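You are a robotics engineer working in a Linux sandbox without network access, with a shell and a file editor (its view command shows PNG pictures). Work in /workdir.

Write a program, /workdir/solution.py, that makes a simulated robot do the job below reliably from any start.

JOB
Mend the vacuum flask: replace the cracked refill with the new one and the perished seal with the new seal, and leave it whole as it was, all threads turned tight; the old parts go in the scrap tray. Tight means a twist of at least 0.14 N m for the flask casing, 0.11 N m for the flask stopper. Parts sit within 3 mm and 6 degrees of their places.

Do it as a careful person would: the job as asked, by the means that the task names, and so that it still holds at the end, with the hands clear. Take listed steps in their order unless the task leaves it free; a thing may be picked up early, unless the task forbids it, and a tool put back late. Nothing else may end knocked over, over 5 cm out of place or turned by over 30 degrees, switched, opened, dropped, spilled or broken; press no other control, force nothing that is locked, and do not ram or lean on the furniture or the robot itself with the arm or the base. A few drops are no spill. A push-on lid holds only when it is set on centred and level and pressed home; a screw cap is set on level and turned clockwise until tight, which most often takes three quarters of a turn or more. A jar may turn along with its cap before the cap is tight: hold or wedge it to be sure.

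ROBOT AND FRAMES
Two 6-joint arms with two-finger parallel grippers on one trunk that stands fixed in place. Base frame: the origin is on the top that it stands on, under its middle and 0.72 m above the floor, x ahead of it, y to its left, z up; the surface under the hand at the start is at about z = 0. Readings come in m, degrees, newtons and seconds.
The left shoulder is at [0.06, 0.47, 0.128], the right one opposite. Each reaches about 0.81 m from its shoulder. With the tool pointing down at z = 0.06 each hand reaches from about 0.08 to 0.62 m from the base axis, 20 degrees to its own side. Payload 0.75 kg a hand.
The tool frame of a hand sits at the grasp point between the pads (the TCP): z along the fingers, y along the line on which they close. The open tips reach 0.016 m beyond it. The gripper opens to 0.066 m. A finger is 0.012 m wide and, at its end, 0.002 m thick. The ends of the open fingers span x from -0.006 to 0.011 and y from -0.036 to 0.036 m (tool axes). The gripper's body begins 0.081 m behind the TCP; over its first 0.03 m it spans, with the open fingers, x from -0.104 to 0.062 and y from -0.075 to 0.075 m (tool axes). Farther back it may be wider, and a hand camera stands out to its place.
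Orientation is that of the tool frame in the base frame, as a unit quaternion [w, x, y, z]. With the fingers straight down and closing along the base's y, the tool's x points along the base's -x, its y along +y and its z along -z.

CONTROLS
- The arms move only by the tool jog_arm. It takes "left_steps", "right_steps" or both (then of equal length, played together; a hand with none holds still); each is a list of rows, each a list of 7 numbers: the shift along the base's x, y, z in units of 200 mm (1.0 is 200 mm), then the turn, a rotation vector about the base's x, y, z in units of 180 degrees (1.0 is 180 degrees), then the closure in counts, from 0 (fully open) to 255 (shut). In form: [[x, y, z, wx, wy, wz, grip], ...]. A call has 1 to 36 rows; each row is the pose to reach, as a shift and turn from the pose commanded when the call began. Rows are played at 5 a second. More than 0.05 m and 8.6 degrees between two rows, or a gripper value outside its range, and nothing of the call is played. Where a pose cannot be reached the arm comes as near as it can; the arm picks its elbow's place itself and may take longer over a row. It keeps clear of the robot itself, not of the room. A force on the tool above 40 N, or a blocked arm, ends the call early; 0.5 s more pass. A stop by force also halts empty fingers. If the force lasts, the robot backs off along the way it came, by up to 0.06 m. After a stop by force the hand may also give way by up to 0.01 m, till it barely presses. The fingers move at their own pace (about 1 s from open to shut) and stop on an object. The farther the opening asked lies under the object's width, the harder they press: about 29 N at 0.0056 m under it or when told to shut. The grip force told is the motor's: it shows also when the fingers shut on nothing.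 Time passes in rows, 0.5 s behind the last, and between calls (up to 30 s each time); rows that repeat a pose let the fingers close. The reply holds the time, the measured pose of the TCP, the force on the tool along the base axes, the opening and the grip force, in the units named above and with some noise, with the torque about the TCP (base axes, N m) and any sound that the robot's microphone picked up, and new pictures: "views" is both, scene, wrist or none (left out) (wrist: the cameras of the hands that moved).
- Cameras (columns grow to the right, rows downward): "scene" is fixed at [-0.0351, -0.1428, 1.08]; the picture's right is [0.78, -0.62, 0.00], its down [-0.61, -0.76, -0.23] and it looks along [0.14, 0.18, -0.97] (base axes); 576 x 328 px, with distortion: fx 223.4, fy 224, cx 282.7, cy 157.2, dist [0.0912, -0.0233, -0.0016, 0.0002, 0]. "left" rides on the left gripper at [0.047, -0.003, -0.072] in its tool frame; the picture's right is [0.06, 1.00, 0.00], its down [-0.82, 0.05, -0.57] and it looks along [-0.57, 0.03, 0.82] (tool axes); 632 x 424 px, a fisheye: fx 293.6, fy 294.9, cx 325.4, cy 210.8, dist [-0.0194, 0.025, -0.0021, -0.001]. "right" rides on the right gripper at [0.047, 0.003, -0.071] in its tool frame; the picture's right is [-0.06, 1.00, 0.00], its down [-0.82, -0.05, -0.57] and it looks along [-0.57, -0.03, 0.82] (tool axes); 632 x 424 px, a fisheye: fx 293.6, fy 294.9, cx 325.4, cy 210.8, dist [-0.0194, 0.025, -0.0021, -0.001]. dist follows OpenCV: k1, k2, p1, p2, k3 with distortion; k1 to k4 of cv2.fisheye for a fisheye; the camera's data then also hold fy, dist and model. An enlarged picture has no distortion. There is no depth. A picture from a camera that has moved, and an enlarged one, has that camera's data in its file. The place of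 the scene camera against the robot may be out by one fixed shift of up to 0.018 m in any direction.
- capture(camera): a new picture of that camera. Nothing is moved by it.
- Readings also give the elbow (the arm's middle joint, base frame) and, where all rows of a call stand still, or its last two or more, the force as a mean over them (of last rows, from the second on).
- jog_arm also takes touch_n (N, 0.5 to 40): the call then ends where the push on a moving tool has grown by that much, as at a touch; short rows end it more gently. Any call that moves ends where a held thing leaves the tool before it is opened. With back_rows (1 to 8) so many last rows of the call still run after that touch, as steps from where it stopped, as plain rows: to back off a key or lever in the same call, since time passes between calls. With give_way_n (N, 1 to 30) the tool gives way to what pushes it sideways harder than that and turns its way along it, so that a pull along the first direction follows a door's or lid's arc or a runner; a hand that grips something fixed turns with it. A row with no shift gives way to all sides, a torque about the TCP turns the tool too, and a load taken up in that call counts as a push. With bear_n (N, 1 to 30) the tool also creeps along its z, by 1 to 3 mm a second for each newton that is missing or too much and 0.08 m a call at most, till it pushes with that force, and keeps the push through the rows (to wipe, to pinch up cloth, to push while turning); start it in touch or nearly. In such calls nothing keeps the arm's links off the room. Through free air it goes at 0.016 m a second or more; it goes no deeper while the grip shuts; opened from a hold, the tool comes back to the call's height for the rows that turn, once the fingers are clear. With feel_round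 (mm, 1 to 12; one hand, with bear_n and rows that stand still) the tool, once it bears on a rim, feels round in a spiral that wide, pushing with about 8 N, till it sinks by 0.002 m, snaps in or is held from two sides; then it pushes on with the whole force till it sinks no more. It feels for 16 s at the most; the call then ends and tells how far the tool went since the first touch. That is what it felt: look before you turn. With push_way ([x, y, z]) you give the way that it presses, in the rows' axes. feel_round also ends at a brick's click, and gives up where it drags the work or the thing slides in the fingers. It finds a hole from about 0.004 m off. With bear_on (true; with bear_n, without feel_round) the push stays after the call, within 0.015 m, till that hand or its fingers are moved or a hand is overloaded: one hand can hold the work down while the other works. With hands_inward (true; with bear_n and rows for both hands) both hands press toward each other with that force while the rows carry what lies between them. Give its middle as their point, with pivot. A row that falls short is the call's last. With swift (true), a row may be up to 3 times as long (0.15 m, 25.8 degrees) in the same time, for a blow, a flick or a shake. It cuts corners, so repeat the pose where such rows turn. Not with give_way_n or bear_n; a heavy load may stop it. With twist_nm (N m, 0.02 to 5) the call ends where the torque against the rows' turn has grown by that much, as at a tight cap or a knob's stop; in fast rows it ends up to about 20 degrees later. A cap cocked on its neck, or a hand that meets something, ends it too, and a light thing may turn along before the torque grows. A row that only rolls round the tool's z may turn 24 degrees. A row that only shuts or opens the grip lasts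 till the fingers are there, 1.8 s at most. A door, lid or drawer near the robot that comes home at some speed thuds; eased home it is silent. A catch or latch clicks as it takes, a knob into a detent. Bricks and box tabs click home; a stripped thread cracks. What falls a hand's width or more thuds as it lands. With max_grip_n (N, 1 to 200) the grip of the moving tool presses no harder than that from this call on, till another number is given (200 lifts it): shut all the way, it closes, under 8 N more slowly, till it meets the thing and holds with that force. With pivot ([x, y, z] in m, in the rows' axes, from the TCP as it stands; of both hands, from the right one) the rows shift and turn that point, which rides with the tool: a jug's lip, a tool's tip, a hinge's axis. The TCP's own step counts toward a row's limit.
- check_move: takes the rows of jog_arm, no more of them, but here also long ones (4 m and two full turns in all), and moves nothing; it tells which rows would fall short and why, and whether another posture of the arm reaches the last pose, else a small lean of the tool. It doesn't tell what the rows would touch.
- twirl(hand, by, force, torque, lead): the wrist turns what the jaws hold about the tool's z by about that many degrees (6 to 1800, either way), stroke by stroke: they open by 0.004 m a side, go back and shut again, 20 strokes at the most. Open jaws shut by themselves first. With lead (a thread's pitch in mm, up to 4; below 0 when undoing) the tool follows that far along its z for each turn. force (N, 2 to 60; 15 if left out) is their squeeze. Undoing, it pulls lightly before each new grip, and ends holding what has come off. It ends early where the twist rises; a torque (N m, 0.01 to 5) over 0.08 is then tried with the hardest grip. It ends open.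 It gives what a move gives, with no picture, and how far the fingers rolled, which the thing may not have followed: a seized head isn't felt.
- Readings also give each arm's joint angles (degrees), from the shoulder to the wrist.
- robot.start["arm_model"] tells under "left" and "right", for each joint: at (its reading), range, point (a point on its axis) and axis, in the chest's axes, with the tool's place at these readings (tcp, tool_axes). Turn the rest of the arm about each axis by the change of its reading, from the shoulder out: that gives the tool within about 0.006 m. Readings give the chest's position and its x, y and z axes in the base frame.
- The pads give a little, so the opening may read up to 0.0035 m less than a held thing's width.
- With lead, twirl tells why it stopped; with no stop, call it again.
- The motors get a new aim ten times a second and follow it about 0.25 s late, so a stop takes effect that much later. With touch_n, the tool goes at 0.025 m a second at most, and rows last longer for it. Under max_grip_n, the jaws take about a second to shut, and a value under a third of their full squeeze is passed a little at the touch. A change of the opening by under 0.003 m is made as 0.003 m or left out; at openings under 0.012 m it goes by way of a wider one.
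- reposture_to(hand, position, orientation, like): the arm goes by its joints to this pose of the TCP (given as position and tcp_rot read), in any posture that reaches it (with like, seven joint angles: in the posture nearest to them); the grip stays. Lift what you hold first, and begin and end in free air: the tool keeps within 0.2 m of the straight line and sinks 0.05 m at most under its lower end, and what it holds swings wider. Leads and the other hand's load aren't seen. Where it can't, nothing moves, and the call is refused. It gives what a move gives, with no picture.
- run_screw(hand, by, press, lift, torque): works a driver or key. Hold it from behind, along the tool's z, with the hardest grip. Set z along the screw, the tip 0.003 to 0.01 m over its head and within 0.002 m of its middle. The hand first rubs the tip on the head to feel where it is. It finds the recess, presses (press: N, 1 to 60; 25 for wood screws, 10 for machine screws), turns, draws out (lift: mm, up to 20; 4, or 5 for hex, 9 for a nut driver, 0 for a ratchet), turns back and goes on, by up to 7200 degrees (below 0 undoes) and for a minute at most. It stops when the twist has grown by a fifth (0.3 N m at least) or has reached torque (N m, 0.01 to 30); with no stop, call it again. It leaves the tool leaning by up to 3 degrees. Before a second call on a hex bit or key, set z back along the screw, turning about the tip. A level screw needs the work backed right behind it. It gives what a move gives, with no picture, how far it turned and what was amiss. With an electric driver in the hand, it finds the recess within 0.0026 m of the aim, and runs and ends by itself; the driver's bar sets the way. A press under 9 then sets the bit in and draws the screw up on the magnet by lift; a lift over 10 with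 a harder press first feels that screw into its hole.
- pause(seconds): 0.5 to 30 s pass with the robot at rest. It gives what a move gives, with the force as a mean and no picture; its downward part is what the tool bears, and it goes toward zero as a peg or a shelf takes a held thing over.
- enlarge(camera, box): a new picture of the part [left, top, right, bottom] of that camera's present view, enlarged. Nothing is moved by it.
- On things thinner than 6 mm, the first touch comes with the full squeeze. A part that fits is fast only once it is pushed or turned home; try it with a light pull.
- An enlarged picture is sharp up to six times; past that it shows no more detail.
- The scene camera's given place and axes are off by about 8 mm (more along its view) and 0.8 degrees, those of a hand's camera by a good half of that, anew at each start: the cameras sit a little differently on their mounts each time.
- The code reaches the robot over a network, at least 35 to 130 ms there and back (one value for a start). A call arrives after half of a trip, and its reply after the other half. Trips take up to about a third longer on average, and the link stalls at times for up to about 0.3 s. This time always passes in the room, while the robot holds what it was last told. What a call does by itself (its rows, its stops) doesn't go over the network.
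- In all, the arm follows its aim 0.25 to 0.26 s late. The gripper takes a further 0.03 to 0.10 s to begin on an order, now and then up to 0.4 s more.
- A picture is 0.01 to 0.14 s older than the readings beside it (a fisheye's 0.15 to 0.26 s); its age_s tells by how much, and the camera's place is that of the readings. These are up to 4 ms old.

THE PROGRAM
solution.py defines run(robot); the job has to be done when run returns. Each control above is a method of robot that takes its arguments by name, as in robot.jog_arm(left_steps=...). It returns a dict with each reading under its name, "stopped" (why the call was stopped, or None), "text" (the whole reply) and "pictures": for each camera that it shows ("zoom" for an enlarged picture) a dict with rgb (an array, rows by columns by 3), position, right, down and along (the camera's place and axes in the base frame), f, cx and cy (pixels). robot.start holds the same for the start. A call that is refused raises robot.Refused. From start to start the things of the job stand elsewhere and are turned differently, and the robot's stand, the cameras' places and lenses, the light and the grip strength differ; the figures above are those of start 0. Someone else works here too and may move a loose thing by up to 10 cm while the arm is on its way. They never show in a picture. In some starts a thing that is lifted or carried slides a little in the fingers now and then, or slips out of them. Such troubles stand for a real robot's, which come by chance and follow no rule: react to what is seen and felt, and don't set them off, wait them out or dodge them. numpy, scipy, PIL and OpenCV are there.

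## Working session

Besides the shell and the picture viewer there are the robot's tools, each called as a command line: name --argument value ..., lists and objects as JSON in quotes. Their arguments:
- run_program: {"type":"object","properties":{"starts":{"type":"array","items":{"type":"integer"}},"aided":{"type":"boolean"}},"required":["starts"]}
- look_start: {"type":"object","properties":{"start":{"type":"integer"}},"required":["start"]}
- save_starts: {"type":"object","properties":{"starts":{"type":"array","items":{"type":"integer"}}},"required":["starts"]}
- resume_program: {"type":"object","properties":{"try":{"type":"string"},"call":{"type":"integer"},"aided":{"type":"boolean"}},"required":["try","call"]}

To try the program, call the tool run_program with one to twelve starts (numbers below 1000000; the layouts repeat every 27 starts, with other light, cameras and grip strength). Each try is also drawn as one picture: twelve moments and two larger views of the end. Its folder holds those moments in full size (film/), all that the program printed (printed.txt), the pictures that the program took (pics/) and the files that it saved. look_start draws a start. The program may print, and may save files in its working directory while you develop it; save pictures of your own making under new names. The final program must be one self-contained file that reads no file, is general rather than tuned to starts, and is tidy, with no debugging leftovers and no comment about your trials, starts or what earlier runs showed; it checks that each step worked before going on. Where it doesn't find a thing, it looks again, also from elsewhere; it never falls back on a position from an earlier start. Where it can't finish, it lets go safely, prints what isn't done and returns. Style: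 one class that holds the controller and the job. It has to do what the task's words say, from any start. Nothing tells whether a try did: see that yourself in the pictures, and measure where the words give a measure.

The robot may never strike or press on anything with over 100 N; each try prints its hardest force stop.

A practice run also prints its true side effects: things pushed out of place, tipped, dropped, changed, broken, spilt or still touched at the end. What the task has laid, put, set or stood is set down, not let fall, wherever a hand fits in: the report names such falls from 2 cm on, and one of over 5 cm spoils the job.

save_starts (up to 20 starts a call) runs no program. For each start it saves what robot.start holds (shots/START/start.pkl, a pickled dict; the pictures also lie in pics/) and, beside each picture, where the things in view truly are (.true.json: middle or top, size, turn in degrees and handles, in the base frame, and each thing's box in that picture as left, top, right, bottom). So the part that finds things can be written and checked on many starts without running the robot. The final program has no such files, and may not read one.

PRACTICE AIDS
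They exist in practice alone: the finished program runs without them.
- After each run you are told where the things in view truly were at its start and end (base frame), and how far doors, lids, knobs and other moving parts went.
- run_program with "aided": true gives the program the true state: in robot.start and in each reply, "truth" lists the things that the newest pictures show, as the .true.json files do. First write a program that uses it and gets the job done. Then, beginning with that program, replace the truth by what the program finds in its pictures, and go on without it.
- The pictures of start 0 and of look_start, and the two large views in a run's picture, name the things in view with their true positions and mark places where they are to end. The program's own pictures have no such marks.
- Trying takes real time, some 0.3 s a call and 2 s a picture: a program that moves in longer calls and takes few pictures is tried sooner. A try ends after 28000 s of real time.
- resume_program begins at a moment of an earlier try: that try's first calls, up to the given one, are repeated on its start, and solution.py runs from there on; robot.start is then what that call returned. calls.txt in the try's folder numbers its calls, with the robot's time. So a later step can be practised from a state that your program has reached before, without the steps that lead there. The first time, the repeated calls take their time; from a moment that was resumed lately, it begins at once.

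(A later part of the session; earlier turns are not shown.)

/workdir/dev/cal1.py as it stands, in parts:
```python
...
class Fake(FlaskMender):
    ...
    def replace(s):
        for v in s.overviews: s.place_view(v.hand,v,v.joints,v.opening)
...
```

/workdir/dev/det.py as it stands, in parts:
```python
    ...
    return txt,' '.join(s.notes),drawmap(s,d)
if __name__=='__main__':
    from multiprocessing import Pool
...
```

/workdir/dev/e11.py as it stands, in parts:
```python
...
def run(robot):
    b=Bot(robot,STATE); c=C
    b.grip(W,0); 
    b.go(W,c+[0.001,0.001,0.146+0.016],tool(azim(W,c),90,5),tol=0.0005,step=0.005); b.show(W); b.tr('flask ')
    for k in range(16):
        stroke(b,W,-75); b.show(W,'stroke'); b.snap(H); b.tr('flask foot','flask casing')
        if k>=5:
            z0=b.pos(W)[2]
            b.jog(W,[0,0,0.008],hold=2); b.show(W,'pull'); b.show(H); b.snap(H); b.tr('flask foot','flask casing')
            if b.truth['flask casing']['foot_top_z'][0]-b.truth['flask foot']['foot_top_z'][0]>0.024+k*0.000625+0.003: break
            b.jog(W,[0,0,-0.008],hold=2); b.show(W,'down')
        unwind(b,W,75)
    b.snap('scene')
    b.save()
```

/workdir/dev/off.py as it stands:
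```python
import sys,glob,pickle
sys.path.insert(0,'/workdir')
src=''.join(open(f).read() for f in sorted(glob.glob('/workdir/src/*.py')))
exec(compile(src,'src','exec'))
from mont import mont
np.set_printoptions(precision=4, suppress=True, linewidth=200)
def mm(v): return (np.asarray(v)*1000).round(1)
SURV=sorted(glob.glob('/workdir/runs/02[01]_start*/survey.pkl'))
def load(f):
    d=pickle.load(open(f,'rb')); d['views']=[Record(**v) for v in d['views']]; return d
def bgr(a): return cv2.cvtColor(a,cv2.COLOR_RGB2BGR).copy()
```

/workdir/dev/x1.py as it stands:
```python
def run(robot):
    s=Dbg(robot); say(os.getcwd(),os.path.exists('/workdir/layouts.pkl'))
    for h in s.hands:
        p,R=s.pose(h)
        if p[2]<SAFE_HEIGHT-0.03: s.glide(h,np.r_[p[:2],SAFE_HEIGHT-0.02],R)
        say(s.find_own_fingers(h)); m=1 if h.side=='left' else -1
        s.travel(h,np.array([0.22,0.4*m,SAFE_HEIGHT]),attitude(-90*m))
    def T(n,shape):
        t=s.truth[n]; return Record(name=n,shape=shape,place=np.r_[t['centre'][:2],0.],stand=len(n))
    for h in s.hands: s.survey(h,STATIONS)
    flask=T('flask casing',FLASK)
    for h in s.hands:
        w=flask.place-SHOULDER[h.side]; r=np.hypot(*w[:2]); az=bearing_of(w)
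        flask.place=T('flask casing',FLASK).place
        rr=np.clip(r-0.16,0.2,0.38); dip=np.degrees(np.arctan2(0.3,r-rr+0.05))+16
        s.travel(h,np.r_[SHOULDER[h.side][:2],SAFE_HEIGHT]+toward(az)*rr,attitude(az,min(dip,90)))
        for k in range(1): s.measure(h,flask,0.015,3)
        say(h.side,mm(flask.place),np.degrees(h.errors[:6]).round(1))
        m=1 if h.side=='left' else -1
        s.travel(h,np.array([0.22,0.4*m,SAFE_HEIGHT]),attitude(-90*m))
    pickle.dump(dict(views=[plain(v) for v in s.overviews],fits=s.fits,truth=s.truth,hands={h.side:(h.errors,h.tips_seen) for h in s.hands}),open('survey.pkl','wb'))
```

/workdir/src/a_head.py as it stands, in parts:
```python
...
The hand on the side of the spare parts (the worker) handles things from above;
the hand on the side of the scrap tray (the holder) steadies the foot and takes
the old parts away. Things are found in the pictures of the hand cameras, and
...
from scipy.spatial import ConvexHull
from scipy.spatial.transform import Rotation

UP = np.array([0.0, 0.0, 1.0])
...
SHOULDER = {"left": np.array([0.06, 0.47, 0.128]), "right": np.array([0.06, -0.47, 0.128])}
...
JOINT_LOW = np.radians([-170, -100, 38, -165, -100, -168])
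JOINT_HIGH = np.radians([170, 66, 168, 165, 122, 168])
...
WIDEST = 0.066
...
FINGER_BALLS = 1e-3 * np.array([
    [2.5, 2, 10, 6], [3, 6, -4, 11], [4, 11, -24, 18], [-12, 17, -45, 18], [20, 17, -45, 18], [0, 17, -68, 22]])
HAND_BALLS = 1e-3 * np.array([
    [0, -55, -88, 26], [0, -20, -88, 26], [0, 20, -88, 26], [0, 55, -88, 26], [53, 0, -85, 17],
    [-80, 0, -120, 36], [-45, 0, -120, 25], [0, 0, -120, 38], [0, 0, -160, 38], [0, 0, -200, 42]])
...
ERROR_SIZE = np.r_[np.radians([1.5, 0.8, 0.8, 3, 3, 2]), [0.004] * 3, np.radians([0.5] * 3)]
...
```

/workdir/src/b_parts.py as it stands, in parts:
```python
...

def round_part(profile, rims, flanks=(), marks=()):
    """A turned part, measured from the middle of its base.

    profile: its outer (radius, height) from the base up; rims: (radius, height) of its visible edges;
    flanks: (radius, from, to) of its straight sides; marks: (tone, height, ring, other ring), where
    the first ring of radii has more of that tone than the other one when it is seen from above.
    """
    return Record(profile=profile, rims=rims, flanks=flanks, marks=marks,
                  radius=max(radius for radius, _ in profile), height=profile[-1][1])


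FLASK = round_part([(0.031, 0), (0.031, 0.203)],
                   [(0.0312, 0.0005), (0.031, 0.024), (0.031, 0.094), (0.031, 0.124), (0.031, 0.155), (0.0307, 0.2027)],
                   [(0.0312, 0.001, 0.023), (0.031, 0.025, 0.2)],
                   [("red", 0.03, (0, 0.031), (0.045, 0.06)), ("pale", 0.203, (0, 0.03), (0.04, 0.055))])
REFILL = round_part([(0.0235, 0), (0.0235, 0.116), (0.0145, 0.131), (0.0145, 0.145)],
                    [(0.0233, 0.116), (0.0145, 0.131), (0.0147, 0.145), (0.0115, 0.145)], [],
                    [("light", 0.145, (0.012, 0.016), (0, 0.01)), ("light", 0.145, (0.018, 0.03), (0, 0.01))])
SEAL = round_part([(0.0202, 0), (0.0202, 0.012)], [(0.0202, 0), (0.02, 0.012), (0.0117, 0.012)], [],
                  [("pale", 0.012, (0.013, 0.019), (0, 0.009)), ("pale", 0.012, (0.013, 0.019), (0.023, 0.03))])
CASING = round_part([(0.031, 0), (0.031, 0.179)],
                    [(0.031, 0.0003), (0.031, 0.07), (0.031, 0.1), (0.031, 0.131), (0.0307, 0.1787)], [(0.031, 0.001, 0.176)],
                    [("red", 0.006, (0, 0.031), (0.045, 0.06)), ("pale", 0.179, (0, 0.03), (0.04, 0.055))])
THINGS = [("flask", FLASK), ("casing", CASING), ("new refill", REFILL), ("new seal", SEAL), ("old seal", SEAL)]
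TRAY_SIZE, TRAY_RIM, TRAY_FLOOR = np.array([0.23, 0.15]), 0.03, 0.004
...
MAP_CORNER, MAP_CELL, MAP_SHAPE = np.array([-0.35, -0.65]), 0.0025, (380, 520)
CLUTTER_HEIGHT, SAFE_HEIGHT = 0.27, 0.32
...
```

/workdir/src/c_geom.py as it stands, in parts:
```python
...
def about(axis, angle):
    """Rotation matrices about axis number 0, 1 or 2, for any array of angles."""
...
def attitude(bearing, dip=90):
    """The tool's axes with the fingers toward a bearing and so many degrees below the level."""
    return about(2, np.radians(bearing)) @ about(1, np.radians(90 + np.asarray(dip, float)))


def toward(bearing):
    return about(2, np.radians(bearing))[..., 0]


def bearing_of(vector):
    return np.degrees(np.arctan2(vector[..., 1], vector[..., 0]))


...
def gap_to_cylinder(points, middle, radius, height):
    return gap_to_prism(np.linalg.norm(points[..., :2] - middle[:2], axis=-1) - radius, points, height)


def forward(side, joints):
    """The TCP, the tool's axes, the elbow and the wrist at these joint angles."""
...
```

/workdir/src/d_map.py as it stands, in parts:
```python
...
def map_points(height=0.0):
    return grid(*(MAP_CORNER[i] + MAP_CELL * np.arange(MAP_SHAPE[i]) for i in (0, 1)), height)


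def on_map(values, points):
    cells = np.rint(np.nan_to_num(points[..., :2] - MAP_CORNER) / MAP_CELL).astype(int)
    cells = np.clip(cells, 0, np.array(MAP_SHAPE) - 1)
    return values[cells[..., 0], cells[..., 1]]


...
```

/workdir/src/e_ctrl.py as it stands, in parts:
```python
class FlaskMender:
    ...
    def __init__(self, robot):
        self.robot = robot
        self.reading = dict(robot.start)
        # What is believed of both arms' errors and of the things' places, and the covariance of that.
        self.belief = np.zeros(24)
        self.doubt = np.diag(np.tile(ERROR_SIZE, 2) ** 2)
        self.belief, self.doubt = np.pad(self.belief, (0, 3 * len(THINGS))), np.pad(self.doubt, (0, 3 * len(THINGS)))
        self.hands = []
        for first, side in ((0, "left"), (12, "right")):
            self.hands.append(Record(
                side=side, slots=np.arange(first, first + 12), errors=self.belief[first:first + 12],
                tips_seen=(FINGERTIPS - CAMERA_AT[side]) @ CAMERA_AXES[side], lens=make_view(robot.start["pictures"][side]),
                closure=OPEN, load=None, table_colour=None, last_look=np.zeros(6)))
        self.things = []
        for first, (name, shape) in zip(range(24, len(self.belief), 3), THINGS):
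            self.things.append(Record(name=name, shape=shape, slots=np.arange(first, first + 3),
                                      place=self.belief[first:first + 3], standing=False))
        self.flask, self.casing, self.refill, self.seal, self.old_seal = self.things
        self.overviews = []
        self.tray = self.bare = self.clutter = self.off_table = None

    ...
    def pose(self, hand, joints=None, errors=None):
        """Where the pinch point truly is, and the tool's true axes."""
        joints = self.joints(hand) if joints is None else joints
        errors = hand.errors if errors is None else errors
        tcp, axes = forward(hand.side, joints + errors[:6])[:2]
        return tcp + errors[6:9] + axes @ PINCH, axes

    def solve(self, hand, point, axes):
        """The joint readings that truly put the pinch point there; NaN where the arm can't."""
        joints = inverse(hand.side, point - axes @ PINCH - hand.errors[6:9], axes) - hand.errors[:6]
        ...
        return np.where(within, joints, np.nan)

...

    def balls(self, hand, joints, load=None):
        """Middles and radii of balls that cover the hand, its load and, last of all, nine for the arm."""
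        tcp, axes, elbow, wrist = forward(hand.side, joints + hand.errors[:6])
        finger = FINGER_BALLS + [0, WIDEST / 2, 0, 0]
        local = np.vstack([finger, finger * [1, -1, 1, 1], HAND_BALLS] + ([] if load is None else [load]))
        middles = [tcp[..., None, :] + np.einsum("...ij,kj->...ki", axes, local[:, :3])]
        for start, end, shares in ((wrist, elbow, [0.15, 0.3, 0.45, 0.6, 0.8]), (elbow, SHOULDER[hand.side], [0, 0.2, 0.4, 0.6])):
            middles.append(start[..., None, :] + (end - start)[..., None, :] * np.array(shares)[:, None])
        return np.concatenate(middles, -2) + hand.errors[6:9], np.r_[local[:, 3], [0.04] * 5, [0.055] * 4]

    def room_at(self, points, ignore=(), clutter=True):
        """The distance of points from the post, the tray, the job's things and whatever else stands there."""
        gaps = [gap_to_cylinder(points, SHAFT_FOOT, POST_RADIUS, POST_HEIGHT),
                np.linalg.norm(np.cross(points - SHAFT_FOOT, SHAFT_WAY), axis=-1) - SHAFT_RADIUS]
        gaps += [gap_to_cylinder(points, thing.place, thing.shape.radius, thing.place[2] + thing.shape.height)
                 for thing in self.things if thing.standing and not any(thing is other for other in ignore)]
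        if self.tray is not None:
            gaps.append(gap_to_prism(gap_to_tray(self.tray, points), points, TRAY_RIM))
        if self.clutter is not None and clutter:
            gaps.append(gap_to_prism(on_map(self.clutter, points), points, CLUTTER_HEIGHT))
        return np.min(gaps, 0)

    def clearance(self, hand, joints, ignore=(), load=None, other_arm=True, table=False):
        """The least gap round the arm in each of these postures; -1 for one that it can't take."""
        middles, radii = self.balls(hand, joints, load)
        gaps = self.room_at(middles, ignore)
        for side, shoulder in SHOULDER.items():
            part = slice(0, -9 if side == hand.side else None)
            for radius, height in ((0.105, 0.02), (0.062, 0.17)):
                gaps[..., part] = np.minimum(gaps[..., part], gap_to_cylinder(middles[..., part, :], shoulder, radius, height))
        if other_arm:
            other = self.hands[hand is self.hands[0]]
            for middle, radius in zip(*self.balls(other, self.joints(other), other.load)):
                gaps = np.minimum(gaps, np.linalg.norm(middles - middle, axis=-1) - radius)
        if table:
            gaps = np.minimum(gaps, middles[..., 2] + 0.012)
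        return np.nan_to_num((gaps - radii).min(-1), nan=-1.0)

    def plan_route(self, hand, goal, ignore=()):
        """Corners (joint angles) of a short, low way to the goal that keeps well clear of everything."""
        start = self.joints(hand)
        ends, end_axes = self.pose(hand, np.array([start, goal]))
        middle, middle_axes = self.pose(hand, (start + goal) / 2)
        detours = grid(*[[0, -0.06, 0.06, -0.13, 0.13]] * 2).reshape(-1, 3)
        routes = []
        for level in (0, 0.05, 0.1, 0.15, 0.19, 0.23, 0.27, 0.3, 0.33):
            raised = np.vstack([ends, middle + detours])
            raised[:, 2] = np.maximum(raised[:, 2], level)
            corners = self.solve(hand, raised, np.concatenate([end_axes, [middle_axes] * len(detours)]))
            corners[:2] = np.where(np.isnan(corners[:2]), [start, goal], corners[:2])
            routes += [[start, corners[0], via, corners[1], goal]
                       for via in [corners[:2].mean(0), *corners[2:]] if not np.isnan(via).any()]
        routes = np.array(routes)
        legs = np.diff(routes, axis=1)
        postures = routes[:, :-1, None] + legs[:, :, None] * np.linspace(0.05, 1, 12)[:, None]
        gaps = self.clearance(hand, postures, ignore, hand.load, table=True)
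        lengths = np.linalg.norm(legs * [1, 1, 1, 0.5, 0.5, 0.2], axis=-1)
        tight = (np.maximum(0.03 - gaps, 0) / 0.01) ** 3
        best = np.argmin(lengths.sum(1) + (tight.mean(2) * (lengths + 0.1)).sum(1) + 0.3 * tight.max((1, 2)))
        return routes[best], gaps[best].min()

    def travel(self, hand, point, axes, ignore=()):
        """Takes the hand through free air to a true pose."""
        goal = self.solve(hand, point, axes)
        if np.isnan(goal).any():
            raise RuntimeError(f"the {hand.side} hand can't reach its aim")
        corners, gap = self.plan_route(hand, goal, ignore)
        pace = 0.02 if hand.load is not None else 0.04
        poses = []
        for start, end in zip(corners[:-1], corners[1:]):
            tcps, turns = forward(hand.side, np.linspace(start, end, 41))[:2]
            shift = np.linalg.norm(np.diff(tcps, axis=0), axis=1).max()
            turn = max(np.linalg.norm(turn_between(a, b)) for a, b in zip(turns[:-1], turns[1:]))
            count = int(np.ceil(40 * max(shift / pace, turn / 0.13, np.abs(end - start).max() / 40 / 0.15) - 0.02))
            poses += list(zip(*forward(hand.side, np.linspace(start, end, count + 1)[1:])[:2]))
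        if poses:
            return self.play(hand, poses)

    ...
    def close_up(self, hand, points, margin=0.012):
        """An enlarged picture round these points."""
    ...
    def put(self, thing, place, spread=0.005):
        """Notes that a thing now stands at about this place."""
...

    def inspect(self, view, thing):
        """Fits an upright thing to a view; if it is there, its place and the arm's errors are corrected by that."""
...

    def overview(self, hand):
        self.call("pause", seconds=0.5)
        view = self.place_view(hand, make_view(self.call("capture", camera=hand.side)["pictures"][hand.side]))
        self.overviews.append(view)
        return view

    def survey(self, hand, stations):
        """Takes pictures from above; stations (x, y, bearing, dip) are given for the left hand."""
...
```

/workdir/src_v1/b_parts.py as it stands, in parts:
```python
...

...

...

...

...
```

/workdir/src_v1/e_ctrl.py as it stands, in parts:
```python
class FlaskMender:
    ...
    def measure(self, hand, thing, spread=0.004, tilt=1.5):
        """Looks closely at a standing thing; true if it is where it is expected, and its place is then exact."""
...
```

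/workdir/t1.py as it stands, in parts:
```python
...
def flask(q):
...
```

```bash
cd /workdir && cat > src/f_plan.py <<'E'

    # ---- Planning ----

    def comfort(self, hand, points, axes, **options):
        """How well the hand can take poses: its clearance, less something for awkward postures."""
        joints = self.solve(hand, points, axes)
        near_limit = np.maximum(0.1 - np.minimum(joints - JOINT_LOW, JOINT_HIGH - joints).min(-1), 0)
        awkward = 0.1 * near_limit + 0.3 * np.maximum(0.2 - np.abs(joints[..., 4]), 0)
        return np.nan_to_num(np.minimum(self.clearance(hand, joints, **options), 0.03) - awkward, nan=-1)

    def best_attitude(self, hand, points, dips=(90,), ignore=(), look=0.0):
        """The bearing and dip that suit all these places of the pinch best, and how well.

        With look, the hand must also be able to stand back from the last one toward its camera's side.
        """
        points = np.array(points)
        radial = bearing_of(points[0] - SHOULDER[hand.side])
        offsets, slopes = np.array([(offset, dip) for dip in dips for offset in
                                    (range(-180, 180, 10) if dip == 90 else range(-30, 31, 10))]).T
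        axes = attitude(radial + offsets, slopes)
        places = np.repeat(points[:, None], len(axes), 1)
        places = np.vstack([places, places[-1:] - look * toward(radial + offsets)])
        merit = self.comfort(hand, places, axes, ignore=ignore).min(0) - 2e-5 * np.abs(offsets) - 2.5e-4 * (90 - slopes)
        best = merit.argmax()
        return Record(axes=axes[best], bearing=radial + offsets[best], dip=slopes[best], merit=merit[best])

    def plan_pick(self, hand, thing, dips=(90,), place=None):
        place = thing.place if place is None else place
        return self.best_attitude(hand, place + np.outer([thing.shape.grip, thing.shape.height + HOVER], UP), dips, [thing], 0.03)

    def free_spots(self, radius, ignore=()):
        """Places on the table where something of this radius can stand."""
        spots = map_points()[::6, ::6].reshape(-1, 3)
        return spots[(on_map(self.off_table, spots) > radius + 0.015) & (self.room_at(spots + 0.005 * UP, ignore) > radius + 0.02)]

    def reach_of(self, hand, points):
        return np.linalg.norm((points - SHOULDER[hand.side])[..., :2], axis=-1)

    def side_poses(self, spot, bearing, hold, backs):
        """Places of the holder's pinch on its level way in to a thing on the work spot, and its attitude."""
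        backs = np.reshape(backs, (-1,) + (1,) * (np.ndim(bearing) + 1))
        return spot + UP * hold.height + toward(bearing) * (0.004 - backs), attitude(bearing, hold.dip)

    def rate_work_spots(self):
        """Work spots with the holder's bearing at each, best first: both hands need room round them."""
        spots = self.free_spots(FLASK.radius, [self.flask])
        spots = np.vstack([self.flask.place, spots[(self.reach_of(self.worker, spots) < 0.45) & (self.reach_of(self.holder, spots) < 0.76)]])
        bearings = bearing_of(spots - SHOULDER[self.holder.side])[:, None] + np.arange(-45, 46, 7.5)
        options = dict(ignore=[self.flask], other_arm=False)
        merits = [self.comfort(self.holder, *self.side_poses(spots[:, None], bearings, hold, [0, 0.05]), **options).min(0)
                  for hold in (FOOT_HOLD, REFILL_HOLD)]
        merits += [self.comfort(self.worker, spots[:, None] + height * UP, attitude(bearings + 180 + roll), **options)
                   for height, roll in ((FLASK.grip, -STROKE / 2), (FLASK.grip, STROKE / 2), (FLASK.grip, 0), (LIFTED, 0))]
        merit = np.min(merits, 0) + 0.1 * np.mean(merits, 0) - 0.005 * np.linalg.norm(spots - self.flask.place, axis=1)[:, None]
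        merit[0] += 0.008
        return [Record(spot=spots[k], bearing=bearings[k, merit[k].argmax()], merit=merit[k].max()) for k in np.argsort(-merit.max(1))]

    def plan_set_down(self, hand, thing, near, least, dips=(90,), then=None):
        """A free spot for a held thing, as near to a place as is comfortable but not nearer than least."""
        spots = self.free_spots(thing.shape.radius, [thing])
        distances = np.linalg.norm((spots - near)[:, :2], axis=1)
        spots = spots[(distances >= least) & (self.reach_of(hand, spots) < (0.55 if min(dips) == 90 else 0.7))]
        best = Record(merit=-1)
        for spot in spots[np.argsort(np.linalg.norm(spots - near, axis=1))][:400]:
            plan = self.plan_pick(hand, thing, dips, spot)
            if then and plan.merit > best.merit:
                plan.merit = min(plan.merit, then(spot))
            if plan.merit > best.merit + 0.001:
                best = Record(**vars(plan), spot=spot)
            if best.merit > 0.024:
                break
        return best
E
python3 - <<'E'
p=open('/workdir/src/b_parts.py').read()
p=p.replace("def round_part(profile, rims, flanks=(), marks=()):","def round_part(grip, profile, rims, flanks=(), marks=()):").replace("Record(profile=profile","Record(grip=grip, profile=profile")
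p=p.replace("FLASK = round_part(","FLASK = round_part(0.135, ").replace("CASING = round_part(","CASING = round_part(0.111, ").replace("REFILL = round_part(","REFILL = round_part(0.09, ").replace("SEAL = round_part(","SEAL = round_part(0.003, ")
p+='''
# ---- The job ----

HOVER, LIFTED, STROKE = 0.015, 0.29, 70
FOOT_HOLD, REFILL_HOLD = Record(height=0.013, dip=30), Record(height=0.08, dip=10)
'''
open('/workdir/src/b_parts.py','w').write(p)
E
cat > dev/plan.py <<'E'
from off import *
import time
L=pickle.load(open('/workdir/layouts.pkl','rb'))
class P(FlaskMender):
    def __init__(s,T,move=None):
        pic=dict(rgb=None,f=1,cx=0,cy=0); super().__init__(Record(start=dict(pictures=dict(left=pic,right=pic))))
        s.T=T; pts=map_points(); lf=T['leaflet']; arr=1 if lf['centre'][0]>0 else 2
        tab=((pts[...,0]>-0.065)&(pts[...,0]<0.6) if arr==1 else (pts[...,0]<0.275)).astype(np.uint8)
        s.off_table=MAP_CELL*cv2.distanceTransform(tab,cv2.DIST_L2,5); unk=np.zeros(MAP_SHAPE,bool)
        for n,t in T.items():
            if n.startswith(('leaflet','mug','carton')):
                unk|=(np.abs((pts-t['centre'])@about(2,np.radians(t['yaw'])))[...,:2]<np.array(t['size'][:2])/2).all(-1)
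        s.clutter=MAP_CELL*cv2.distanceTransform((~unk).astype(np.uint8),cv2.DIST_L2,5)
        t=T['scrap tray']; s.tray=Record(place=np.r_[t['centre'][:2],0],bearing=t['yaw']+90)
        for th,n in((s.flask,'flask foot'),(s.refill,'new refill'),(s.seal,'new seal')): s.put(th,np.r_[T[n]['centre'][:2],0])
        s.holder,s.worker=s.hands if s.tray.place[1]>0 else s.hands[::-1]; s.q={}
        for h in s.hands: s.home(h)
    def home(s,h): m=1 if h.side=='left' else -1; s.q[h.side]=s.solve(h,np.array([0.22,0.4*m,SAFE_HEIGHT]),attitude(-90*m))
    def joints(s,h): return s.q[h.side]
def one(k):
    s=P(L[k]); t=time.time(); W,H=s.worker,s.holder; f0=s.flask.place.copy()
    pf=s.plan_pick(W,s.flask,(90,75,60)); w=s.rate_work_spots()[0]; s.put(s.flask,w.spot)
    p,a=s.side_poses(w.spot,w.bearing,FOOT_HOLD,[0]); s.q[H.side]=s.solve(H,p[0],a); q=np.degrees(s.q[H.side])
    pr=s.plan_pick(W,s.refill); park=s.plan_set_down(W,s.casing,w.spot,0.09); s.refill.standing=False; ps=s.plan_pick(W,s.seal); s.refill.standing=True
    s.put(s.casing,park.spot); s.home(H)
    D=s.plan_set_down(W,s.old_seal,np.array([w.spot[0],0,0]),0,then=lambda spot:s.plan_pick(H,s.old_seal,(90,75,60,50),spot).merit); ph=s.plan_pick(H,s.old_seal,(90,75,60,50),D.spot)
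    return f"{k:2d} {W.side[0]} {time.time()-t:.0f}s flask{mm(f0[:2]).astype(int)} d{pf.dip} {pf.merit*1e3:.0f} S{mm(w.spot[:2]).astype(int)} b{w.bearing:.0f} q4,5={q[3:5].round()} {w.merit*1e3:.0f} | refill {pr.merit*1e3:.0f} seal {ps.merit*1e3:.0f} | P{mm(park.spot[:2]).astype(int)} {park.merit*1e3:.0f} D{mm(D.spot[:2]).astype(int)} d{ph.dip} {D.merit*1e3:.0f}"
if __name__=='__main__':
    from multiprocessing import Pool
    for r in Pool(2).map(one,sorted(L)): print(r)
E
cd dev && OMP_NUM_THREADS=1 python3 plan.py
```

```text
multiprocessing.pool.RemoteTraceback: 
"""
Traceback (most recent call last):
  File "/workdir/dev/plan.py", line 21, in one
    s=P(L[k]); t=time.time(); W,H=s.worker,s.holder; f0=s.flask.place.copy()
  File "/workdir/dev/plan.py", line 14, in __init__
    t=T['scrap tray']; s.tray=Record(place=np.r_[t['centre'][:2],0],bearing=t['yaw']+90)
      ~^^^^^^^^^^^^^^
KeyError: 'scrap tray'
"""

The above exception was the direct cause of the following exception:

Traceback (most recent call last):
  File "/workdir/dev/plan.py", line 30, in <module>
    for r in Pool(2).map(one,sorted(L)): print(r)
             ~~~~~~~~~~~^^^^^^^^^^^^^^^
KeyError: 'scrap tray'
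```

```bash
cd /workdir && python3 - <<'E'
import pickle,numpy as np,glob
L=pickle.load(open('layouts.pkl','rb'))
need=('flask foot','new refill','new seal','scrap tray','leaflet')
for f in glob.glob('runs/02*/survey.pkl'):
    k=int(f.split('start')[1].split('/')[0])%27
    for n,t in pickle.load(open(f,'rb'))['truth'].items(): L[k].setdefault(n,t)
for k in L:
    m=[n for n in need if n not in L[k]]
    if m: print(k,m)
pickle.dump(L,open('layouts.pkl','wb'))
E
cd dev && sed -i 's/Pool(2).map(one,sorted(L))/Pool(2).map(one,[k for k in sorted(L) if all(n in L[k] for n in ("flask foot","new refill","new seal","scrap tray","leaflet"))])/' plan.py && OMP_NUM_THREADS=1 python3 plan.py 2>&1 | tail -30
```

```text
2 ['leaflet']
3 ['scrap tray']
6 ['scrap tray']
7 ['scrap tray', 'leaflet']
8 ['leaflet']
11 ['scrap tray']
17 ['scrap tray']
18 ['leaflet']
20 ['scrap tray', 'leaflet']
21 ['scrap tray', 'leaflet']
26 ['scrap tray']
 0 r 1s flask[109 -63] d90 30 S[160 -95] b-117 q4,5=[-89. -43.] 33 | refill 3 seal 30 | P[ 265 -140] 26 D[265  10] d90 25
 1 r 1s flask[ 257 -370] d90 30 S[ 265 -245] b-59 q4,5=[-59.  20.] 32 | refill 30 seal 16 | P[ 370 -200] 27 D[175 -35] d90 24
 4 r 1s flask[182 -51] d90 26 S[ 265 -200] b-58 q4,5=[-87.  17.] 32 | refill 30 seal 30 | P[ 220 -305] 26 D[190 -65] d90 26
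 5 r 1s flask[  74 -225] d90 30 S[265 -80] b-55 q4,5=[ 50. -25.] 31 | refill 13 seal 3 | P[ 370 -125] 27 D[190  25] d90 28
 9 r 3s flask[138 -79] d90 30 S[ 145 -125] b-97 q4,5=[-53. -23.] 23 | refill 24 seal 30 | P[ 100 -230] 26 D[160  25] d90 21
10 r 3s flask[103 -40] d90 30 S[160 -95] b-125 q4,5=[83. 50.] 33 | refill 23 seal -16 | P[280 -95] 26 D[295  25] d75 22
12 r 1s flask[184   2] d90 30 S[ 235 -125] b-59 q4,5=[ 57. -22.] 32 | refill 30 seal -41 | P[ 190 -230] 25 D[190  -5] d90 28
13 r 3s flask[   0 -149] d90 30 S[ 100 -275] b-94 q4,5=[45. 12.] 17 | refill 30 seal -15 | P[  -5 -230] 24 D[ 100 -140] d75 12
14 l 1s flask[117 -73] d75 26 S[-170  205] b94 q4,5=[-79.  18.] 31 | refill 30 seal 30 | P[-275  160] 26 D[-170   -5] d90 27
15 r 1s flask[122  13] d90 30 S[130 -50] b-127 q4,5=[87. 51.] 33 | refill 30 seal 30 | P[235 -95] 26 D[250  40] d90 26
16 r 1s flask[167  10] d90 30 S[ 145 -110] b-112 q4,5=[-80. -36.] 32 | refill 30 seal 2 | P[ 250 -155] 27 D[235  10] d90 25
19 r 4s flask[118 -31] d90 30 S[118 -31] b-121 q4,5=[-82. -46.] 21 | refill 7 seal 3 | P[ 160 -140] 26 D[250  40] d75 20
22 l 3s flask[184 281] d90 30 S[100  70] b131 q4,5=[86. 50.] 16 | refill 2 seal -30 | P[ 10 145] 28 D[190 -35] d90 21
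23 l 1s flask[197 159] d90 30 S[197 159] b78 q4,5=[ -0. -12.] 41 | refill 20 seal 7 | P[ 85 145] 25 D[190  -5] d90 24
24 l 3s flask[119  19] d90 29 S[175 280] b74 q4,5=[-35.  15.] 13 | refill 6 seal -7 | P[220 385] 26 D[100 160] d75 19
25 r 3s flask[106  41] d75 26 S[145 -50] b-103 q4,5=[-58. -34.] 33 | refill 30 seal 30 | P[250 -95] 25 D[250  40] d90 18
```

```bash
cd /workdir && python3 - <<'E'
c=open('src/e_ctrl.py').read()
a=c.index('    def balls'); b=c.index('    def room_at')
c=c[:a]+'''    def balls(self, hand, joints, load=None):
        """Balls (x, y, z, radius) that cover the hand, its load and, last of all, nine for the arm."""
        tcp, axes, elbow, wrist = forward(hand.side, joints + hand.errors[:6])
        finger = FINGER_BALLS + [0, WIDEST / 2, 0, 0]
        local = np.vstack([finger, finger * [1, -1, 1, 1], HAND_BALLS] + ([] if load is None else [load.balls]))
        middles = [tcp[..., None, :] + np.einsum("...ij,kj->...ki", axes, local[:, :3])]
        for start, end, shares in ((wrist, elbow, [0.15, 0.3, 0.45, 0.6, 0.8]), (elbow, SHOULDER[hand.side], [0, 0.2, 0.4, 0.6])):
            middles.append(start[..., None, :] + (end - start)[..., None, :] * np.array(shares)[:, None])
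        middles = np.concatenate(middles, -2) + hand.errors[6:9]
        radii = np.r_[local[:, 3], [0.04] * 5, [0.055] * 4]
        return np.concatenate([middles, np.broadcast_to(radii[:, None], middles.shape[:-1] + (1,))], -1)

'''+c[b:]
a=c.index('    def clearance'); b=c.index('    def plan_route')
c=c[:a]+'''    def clearance(self, hand, joints, ignore=(), load=None, others=None, table=False):
        """The least gap round the arm in each of these postures; -1 for one that it can't take.

        others are the balls of the other arm; left out, that arm counts where it now is.
        """
        balls = self.balls(hand, joints, load)
        middles, radii = balls[..., :3], balls[..., 3]
        gaps = self.room_at(middles, ignore)
        for side, shoulder in SHOULDER.items():
            part = slice(0, -9 if side == hand.side else None)
            for radius, height in ((0.105, 0.02), (0.062, 0.17)):
                gaps[..., part] = np.minimum(gaps[..., part], gap_to_cylinder(middles[..., part, :], shoulder, radius, height))
        other = self.hands[hand is self.hands[0]]
        others = self.balls(other, self.joints(other), other.load) if others is None else others
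        if len(others):
            apart = cdist(np.nan_to_num(middles).reshape(-1, 3), others[:, :3]) - others[:, 3]
            gaps = np.minimum(gaps, apart.min(1).reshape(gaps.shape))
        if table:
            gaps = np.minimum(gaps, middles[..., 2] + 0.016)
        return np.nan_to_num((gaps - radii).min(-1), nan=-1.0)

'''+c[b:]
c=c.replace("and not any(thing is other for other in ignore)]","and thing.name not in [other.name for other in ignore]]")
c=c.replace('''        best = np.argmin(lengths.sum(1) + (tight.mean(2) * (lengths + 0.1)).sum(1) + 0.3 * tight.max((1, 2)))
''','''        cost = lengths.sum(1) + (tight.mean(2) * (lengths + 0.1)).sum(1) + 0.3 * tight.max((1, 2))
        heights = self.pose(hand, routes[:, 1:4])[0][..., 2].mean(1)
        # A load travels low, where a slip does least harm; an empty hand passes over whatever may have been moved.
        cost += 8 * heights if hand.load else 60 * np.maximum(0.23 - heights, 0) * max(0, np.linalg.norm((ends[1] - ends[0])[:2]) - 0.06)
        best = cost.argmin()
''')
c=c.replace('''            poses += list(zip(*forward(hand.side, np.linspace(start, end, count + 1)[1:])[:2]))
''','''            tcps, turns = forward(hand.side, np.linspace(start, end, count + 1))[:2]
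            if hand.load:
                tcps[:, 2] = np.linspace(tcps[0, 2], tcps[-1, 2], count + 1)
            poses += list(zip(tcps[1:], turns[1:]))
''')
c=c.replace("self.old_seal = self.things","self.old_seal, self.foot = self.things")
c=c.replace("        self.tray = self.bare =","        self.worker = self.holder = self.work = None\n        self.tray = self.bare =")
a=c.index('    def overview')
c=c[:a]+'''    def measure(self, hand, thing):
        """Looks closely at a standing thing; true if it is where it is expected, and its place is then exact."""
        ends = thing.place + np.outer([0, thing.shape.height], UP)
        view = self.close_up(hand, ends, thing.shape.radius + 0.01)
        if self.inspect(view, thing):
            return True
        before = self.belief.copy(), self.doubt.copy()
        self.put(thing, thing.place, 0.008)
        self.doubt[hand.slots, hand.slots] += (0.4 * ERROR_SIZE) ** 2
        if self.inspect(view, thing):
            return True
        self.belief[:], self.doubt[:] = before
        return False

'''+c[a:]
open('src/e_ctrl.py','w').write(c)
h=open('src/a_head.py').read().replace("from scipy.spatial.transform","from scipy.spatial.distance import cdist\nfrom scipy.spatial.transform")
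open('src/a_head.py','w').write(h)
p=open('src/b_parts.py').read()
p=p.replace('("old seal", SEAL)]','("old seal", SEAL), ("foot", FOOT)]').replace("THINGS = [","""FOOT = round_part(0.013, [(0.031, 0), (0.031, 0.024), (0.0265, 0.0245), (0.0265, 0.036)],
                  [(0.0312, 0.0005), (0.031, 0.024), (0.0265, 0.036), (0.0245, 0.036)], [(0.0312, 0.001, 0.023)])
THINGS = [""")
open('src/b_parts.py','w').write(p)

f=open('src/f_plan.py').read()
a=f.index('    def best_attitude')
f=f[:a]+'''    def plan_pick(self, hand, thing, dips=(90,), ignore=(), others=None):
        """The attitude in which the hand best looks at a thing from above and takes it, and how good that is."""
        radial = bearing_of(thing.place - SHOULDER[hand.side])
        offsets, slopes = np.array([(offset, dip) for dip in dips for offset in
                                    (range(-180, 180, 10) if dip == 90 else range(-30, 31, 10))]).T
        axes, bearings = attitude(radial + offsets, slopes), radial + offsets
        above = thing.shape.height + HOVER
        places = np.stack([thing.place + height * UP - back * toward(bearings)
                           for height, back in ((thing.shape.grip, 0), (above, 0), (above + 0.01, 0.03))])
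        merit = self.comfort(hand, places, axes, ignore=[thing, *ignore], others=others).min(0)
        merit -= 2e-5 * np.abs(offsets) + 2.5e-4 * (90 - slopes)
        best = merit.argmax()
        return Record(axes=axes[best], bearing=bearings[best], dip=slopes[best], merit=merit[best])

    def reach_of(self, hand, points):
        return np.linalg.norm((points - SHOULDER[hand.side])[..., :2], axis=-1)

    def free_spots(self, thing):
        """Places on the table where a thing can stand."""
        spots, radius = map_points()[::6, ::6].reshape(-1, 3), thing.shape.radius
        return spots[(on_map(self.off_table, spots) > radius + 0.015) & (self.room_at(spots + 0.005 * UP, [thing]) > radius + 0.025)]

    def poses_at_work(self, spot, bearing):
        """Per hand, the places of the pinch and the attitudes that the work on a spot takes."""
        holds = [(spot + UP * hold.height + toward(bearing) * (hold.past - back), attitude(bearing, hold.dip))
                 for hold in (FOOT_HOLD, REFILL_HOLD) for back in (0, 0.05)]
        turns = [(spot + UP * height + 0 * toward(bearing), attitude(bearing + 180 + roll))
                 for height, roll in ((FLASK.grip, -STROKE / 2), (FLASK.grip, STROKE / 2), (FLASK.grip, 0), (LIFTED, 0))]
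        return [(hand, *map(np.array, zip(*poses))) for hand, poses in ((self.holder, holds), (self.worker, turns))]

    def needs(self, work):
        """For each part that waits on the table, how well it is out of the work's way and can be picked up in its turn."""
        holder, worker = (self.balls(hand, self.solve(hand, points, axes)) for hand, points, axes in self.poses_at_work(work.spot, work.bearing))
        reserved = np.vstack([*holder, *worker])
        waiting = [thing for thing in (self.refill, self.seal, self.casing) if thing.standing]
        return [(thing, min((gap_to_cylinder(reserved[:, :3], thing.place, thing.shape.radius, thing.shape.height) - reserved[:, 3]).min(),
                            self.plan_pick(self.worker, thing, ignore=waiting[:k], others=holder[0]).merit))
                for k, thing in enumerate(waiting)]

    def choose_work_spot(self):
        """Where the flask is best worked on, and from which bearing the holder comes."""
        start = self.flask.place.copy()
        spots = self.free_spots(self.flask)
        spots = np.vstack([start, spots[(self.reach_of(self.worker, spots) < 0.45) & (self.reach_of(self.holder, spots) < 0.76)]])
        bearings = bearing_of(spots - SHOULDER[self.holder.side])[:, None] + np.arange(-37.5, 38, 7.5)
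        poses = self.poses_at_work(spots[:, None], bearings)
        cleared, as_it_is = (np.concatenate([self.comfort(*pose, ignore=ignore, others=[]) for pose in poses]).min(0)
                             for ignore in (self.things, [self.flask]))
        merits = np.maximum(as_it_is, cleared - MOVING_COST) - 4e-5 * np.abs(bearings - bearings.mean(1, keepdims=True))
        bonus = np.r_[0.006, -0.005 * np.linalg.norm(spots[1:] - start, axis=1)]
        best = Record(merit=-1)
        for k in np.argsort(-merits.max(1) - bonus):
            work = Record(spot=spots[k], bearing=bearings[k, merits[k].argmax()], merit=cleared[k, merits[k].argmax()])
            if merits[k].max() + bonus[k] <= best.merit:
                break
            self.flask.place[:] = work.spot
            needs = self.needs(work)
            blocked = [thing for thing, merit in needs if merit < ENOUGH]
            picks = [self.plan_pick(self.worker, thing, ANY_DIP, blocked[:n], []).merit for n, thing in enumerate(blocked)]
            work.merit = min(work.merit, *picks, *[merit for _, merit in needs if merit >= ENOUGH]) - MOVING_COST * len(blocked) + bonus[k]
            best = max(best, work, key=lambda choice: choice.merit)
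        self.flask.place[:] = start
        return best

    def choose_spot(self, hand, thing, near, dips, rate):
        """A free spot to set a thing down on: the nearest one that is good for the hand and by the given rating."""
        spots, before = self.free_spots(thing), (thing.place.copy(), thing.standing)
        spots = spots[self.reach_of(hand, spots) < (0.55 if min(dips) == 90 else 0.7)]
        best, thing.standing = Record(merit=-1), True
        for spot in spots[np.argsort(np.linalg.norm(spots - near, axis=1))][:600]:
            thing.place[:] = spot
            plan = self.plan_pick(hand, thing, dips)
            plan.merit += 2.5e-4 * (90 - max(dips))
            if plan.merit > best.merit + 0.001:
                plan.merit, plan.spot = min(plan.merit, rate()), spot
                best = max(best, plan, key=lambda choice: choice.merit)
            if best.merit > 0.024:
                break
        thing.place[:], thing.standing = before
        return best
'''
open('src/f_plan.py','w').write(f)
p=open('src/b_parts.py').read()
p=p.replace("Record(height=0.013, dip=30), Record(height=0.08, dip=10)","Record(height=0.013, dip=30, past=0.004), Record(height=0.08, dip=10, past=0.004)\nANY_DIP = (90, 75, 60, 50)\nENOUGH, MOVING_COST = 0.012, 0.012")
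open('src/b_parts.py','w').write(p)
d=open('dev/plan.py').read()
a=d.index('def one'); b=d.index("if __name__")
d=d[:a]+'''def one(k):
    T=L[k%27]
    if 'scrap tray' not in T: return f'{k} no tray'
    if 'leaflet' not in T: T['leaflet']=dict(centre=[-0.3,-0.15,0],size=[0.42,0.19],yaw=90) if T['scrap tray']['centre'][1]<0 else dict(centre=[0.35,0.3,0],size=[0.42,0.19],yaw=90)
    s=P(T); t=time.time(); W,H=s.worker,s.holder; note=''
    if k>=27:
        rng=np.random.default_rng(k); th=[s.flask,s.refill,s.seal][rng.integers(3)]; sp=s.free_spots(th); d=np.linalg.norm(sp-th.place,axis=1); sp=sp[(d<0.1)&(d>0.05)]
        if len(sp): th.place[:]=sp[rng.integers(len(sp))]
    f0=s.flask.place.copy()
    pf=s.plan_pick(W,s.flask,ANY_DIP); w=s.choose_work_spot(); s.put(s.flask,w.spot)
    for th in (s.refill,s.seal):
        if dict((a.name,b) for a,b in s.needs(w))[th.name]<ENOUGH:
            pk=s.plan_pick(W,th,ANY_DIP); pl=s.choose_spot(W,th,th.place.copy(),(pk.dip,),lambda:dict((a.name,b) for a,b in s.needs(w))[th.name]); th.place[:]=pl.spot; note+=f' MOVE {th.name[4:]} d{pk.dip} {pk.merit*1e3:.0f}/{pl.merit*1e3:.0f}'
    _,p,a=s.poses_at_work(w.spot,w.bearing)[0]; s.q[H.side]=s.solve(H,p[0],a[0]); q=np.degrees(s.q[H.side]); hm=s.comfort(H,p,a,ignore=[s.flask],others=[]).min()
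    n0=min(m for _,m in s.needs(w))
    park=s.choose_spot(W,s.casing,w.spot,(90,),lambda:min(m for _,m in s.needs(w))+max(0,0.025-n0))
    s.put(s.casing,park.spot); s.home(H); nd=[int(m*1e3) for _,m in s.needs(w)]
    D=s.choose_spot(W,s.old_seal,np.array([w.spot[0],0,0]),(90,),lambda:s.plan_pick(H,s.old_seal,ANY_DIP).merit); s.put(s.old_seal,D.spot); ph=s.plan_pick(H,s.old_seal,ANY_DIP)
    return f"{k:2d} {W.side[0]} {time.time()-t:.0f}s d{pf.dip} {pf.merit*1e3:.0f} S{mm(w.spot[:2]).astype(int)} q{q[3:5].round()} {hm*1e3:.0f} needs {nd} P{np.linalg.norm(park.spot-w.spot)*1e3:.0f} D d{ph.dip} {D.merit*1e3:.0f}{note}"
if __name__=='__main__':
    from multiprocessing import Pool
    for r in Pool(2).map(one,range(int(sys.argv[1]),int(sys.argv[2]))):
        if 'no tray' not in r: print(r)
'''
open('dev/plan.py','w').write(d)
E
cd dev && OMP_NUM_THREADS=1 python3 plan.py 0 27 2>&1 | tail -30
```

```text
 0 r 1s d90 30 S[ 250 -110] q[ -0. -16.] 30 needs [30, 30, 26] P114 D d75 24
 1 r 2s d90 30 S[ 205 -275] q[35. 15.] 19 needs [29, 15, 19] P114 D d90 26
 2 l 2s d90 29 S[130 115] q[-80. -36.] 30 needs [21, 20, 30] P181 D d90 25
 4 r 2s d90 26 S[ 265 -200] q[-87.  17.] 30 needs [30, 30, 24] P114 D d90 26
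 5 r 5s d90 30 S[295 -95] q[ 55. -22.] 29 needs [22, 29, 21] P114 D d90 28 MOVE seal d60 22/29
 8 l 2s d90 30 S[220 130] q[ -0. -15.] 30 needs [30, 30, 29] P225 D d90 25
 9 r 3s d90 30 S[ 145 -125] q[-53. -23.] 21 needs [23, 24, 28] P121 D d90 21
10 r 1s d90 30 S[ 325 -125] q[ 43. -13.] 30 needs [29, 30, 24] P114 D d90 25
12 r 8s d90 30 S[175 -35] q[ 40. -31.] -0 needs [30, 28, 27] P124 D d75 6 MOVE seal d90 -1/29
13 r 4s d90 30 S[ 100 -215] q[-66. -10.] 2 needs [30, 15, 16] P114 D d90 11
14 l 2s d75 26 S[-170  205] q[-79.  18.] 30 needs [30, 30, 25] P120 D d90 27
15 r 5s d90 30 S[190 -65] q[  0. -24.] 30 needs [30, 29, 26] P120 D d60 21
16 r 4s d90 30 S[220 -95] q[ 27. -21.] 26 needs [30, 24, 25] P114 D d90 27 MOVE seal d60 22/25
18 l 2s d90 30 S[100 100] q[-88. -43.] 16 needs [21, 12, 16] P114 D d90 24
19 r 7s d90 30 S[  55 -275] q[58. 20.] 28 needs [24, 26, 29] P129 D d75 20 MOVE seal d75 22/27
22 l 3s d90 30 S[ 25 265] q[64. 28.] 27 needs [27, 30, 26] P121 D d90 25 MOVE refill d90 30/27
23 l 4s d90 30 S[197 159] q[ -0. -12.] 30 needs [21, 28, 21] P116 D d90 24 MOVE seal d90 0/28
24 l 2s d90 29 S[190 175] q[-46. -12.] 28 needs [27, 30, 29] P120 D d90 30 MOVE refill d90 30/28
25 r 5s d75 26 S[190 -50] q[ -0. -26.] 30 needs [30, 29, 24] P114 D d75 20
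```

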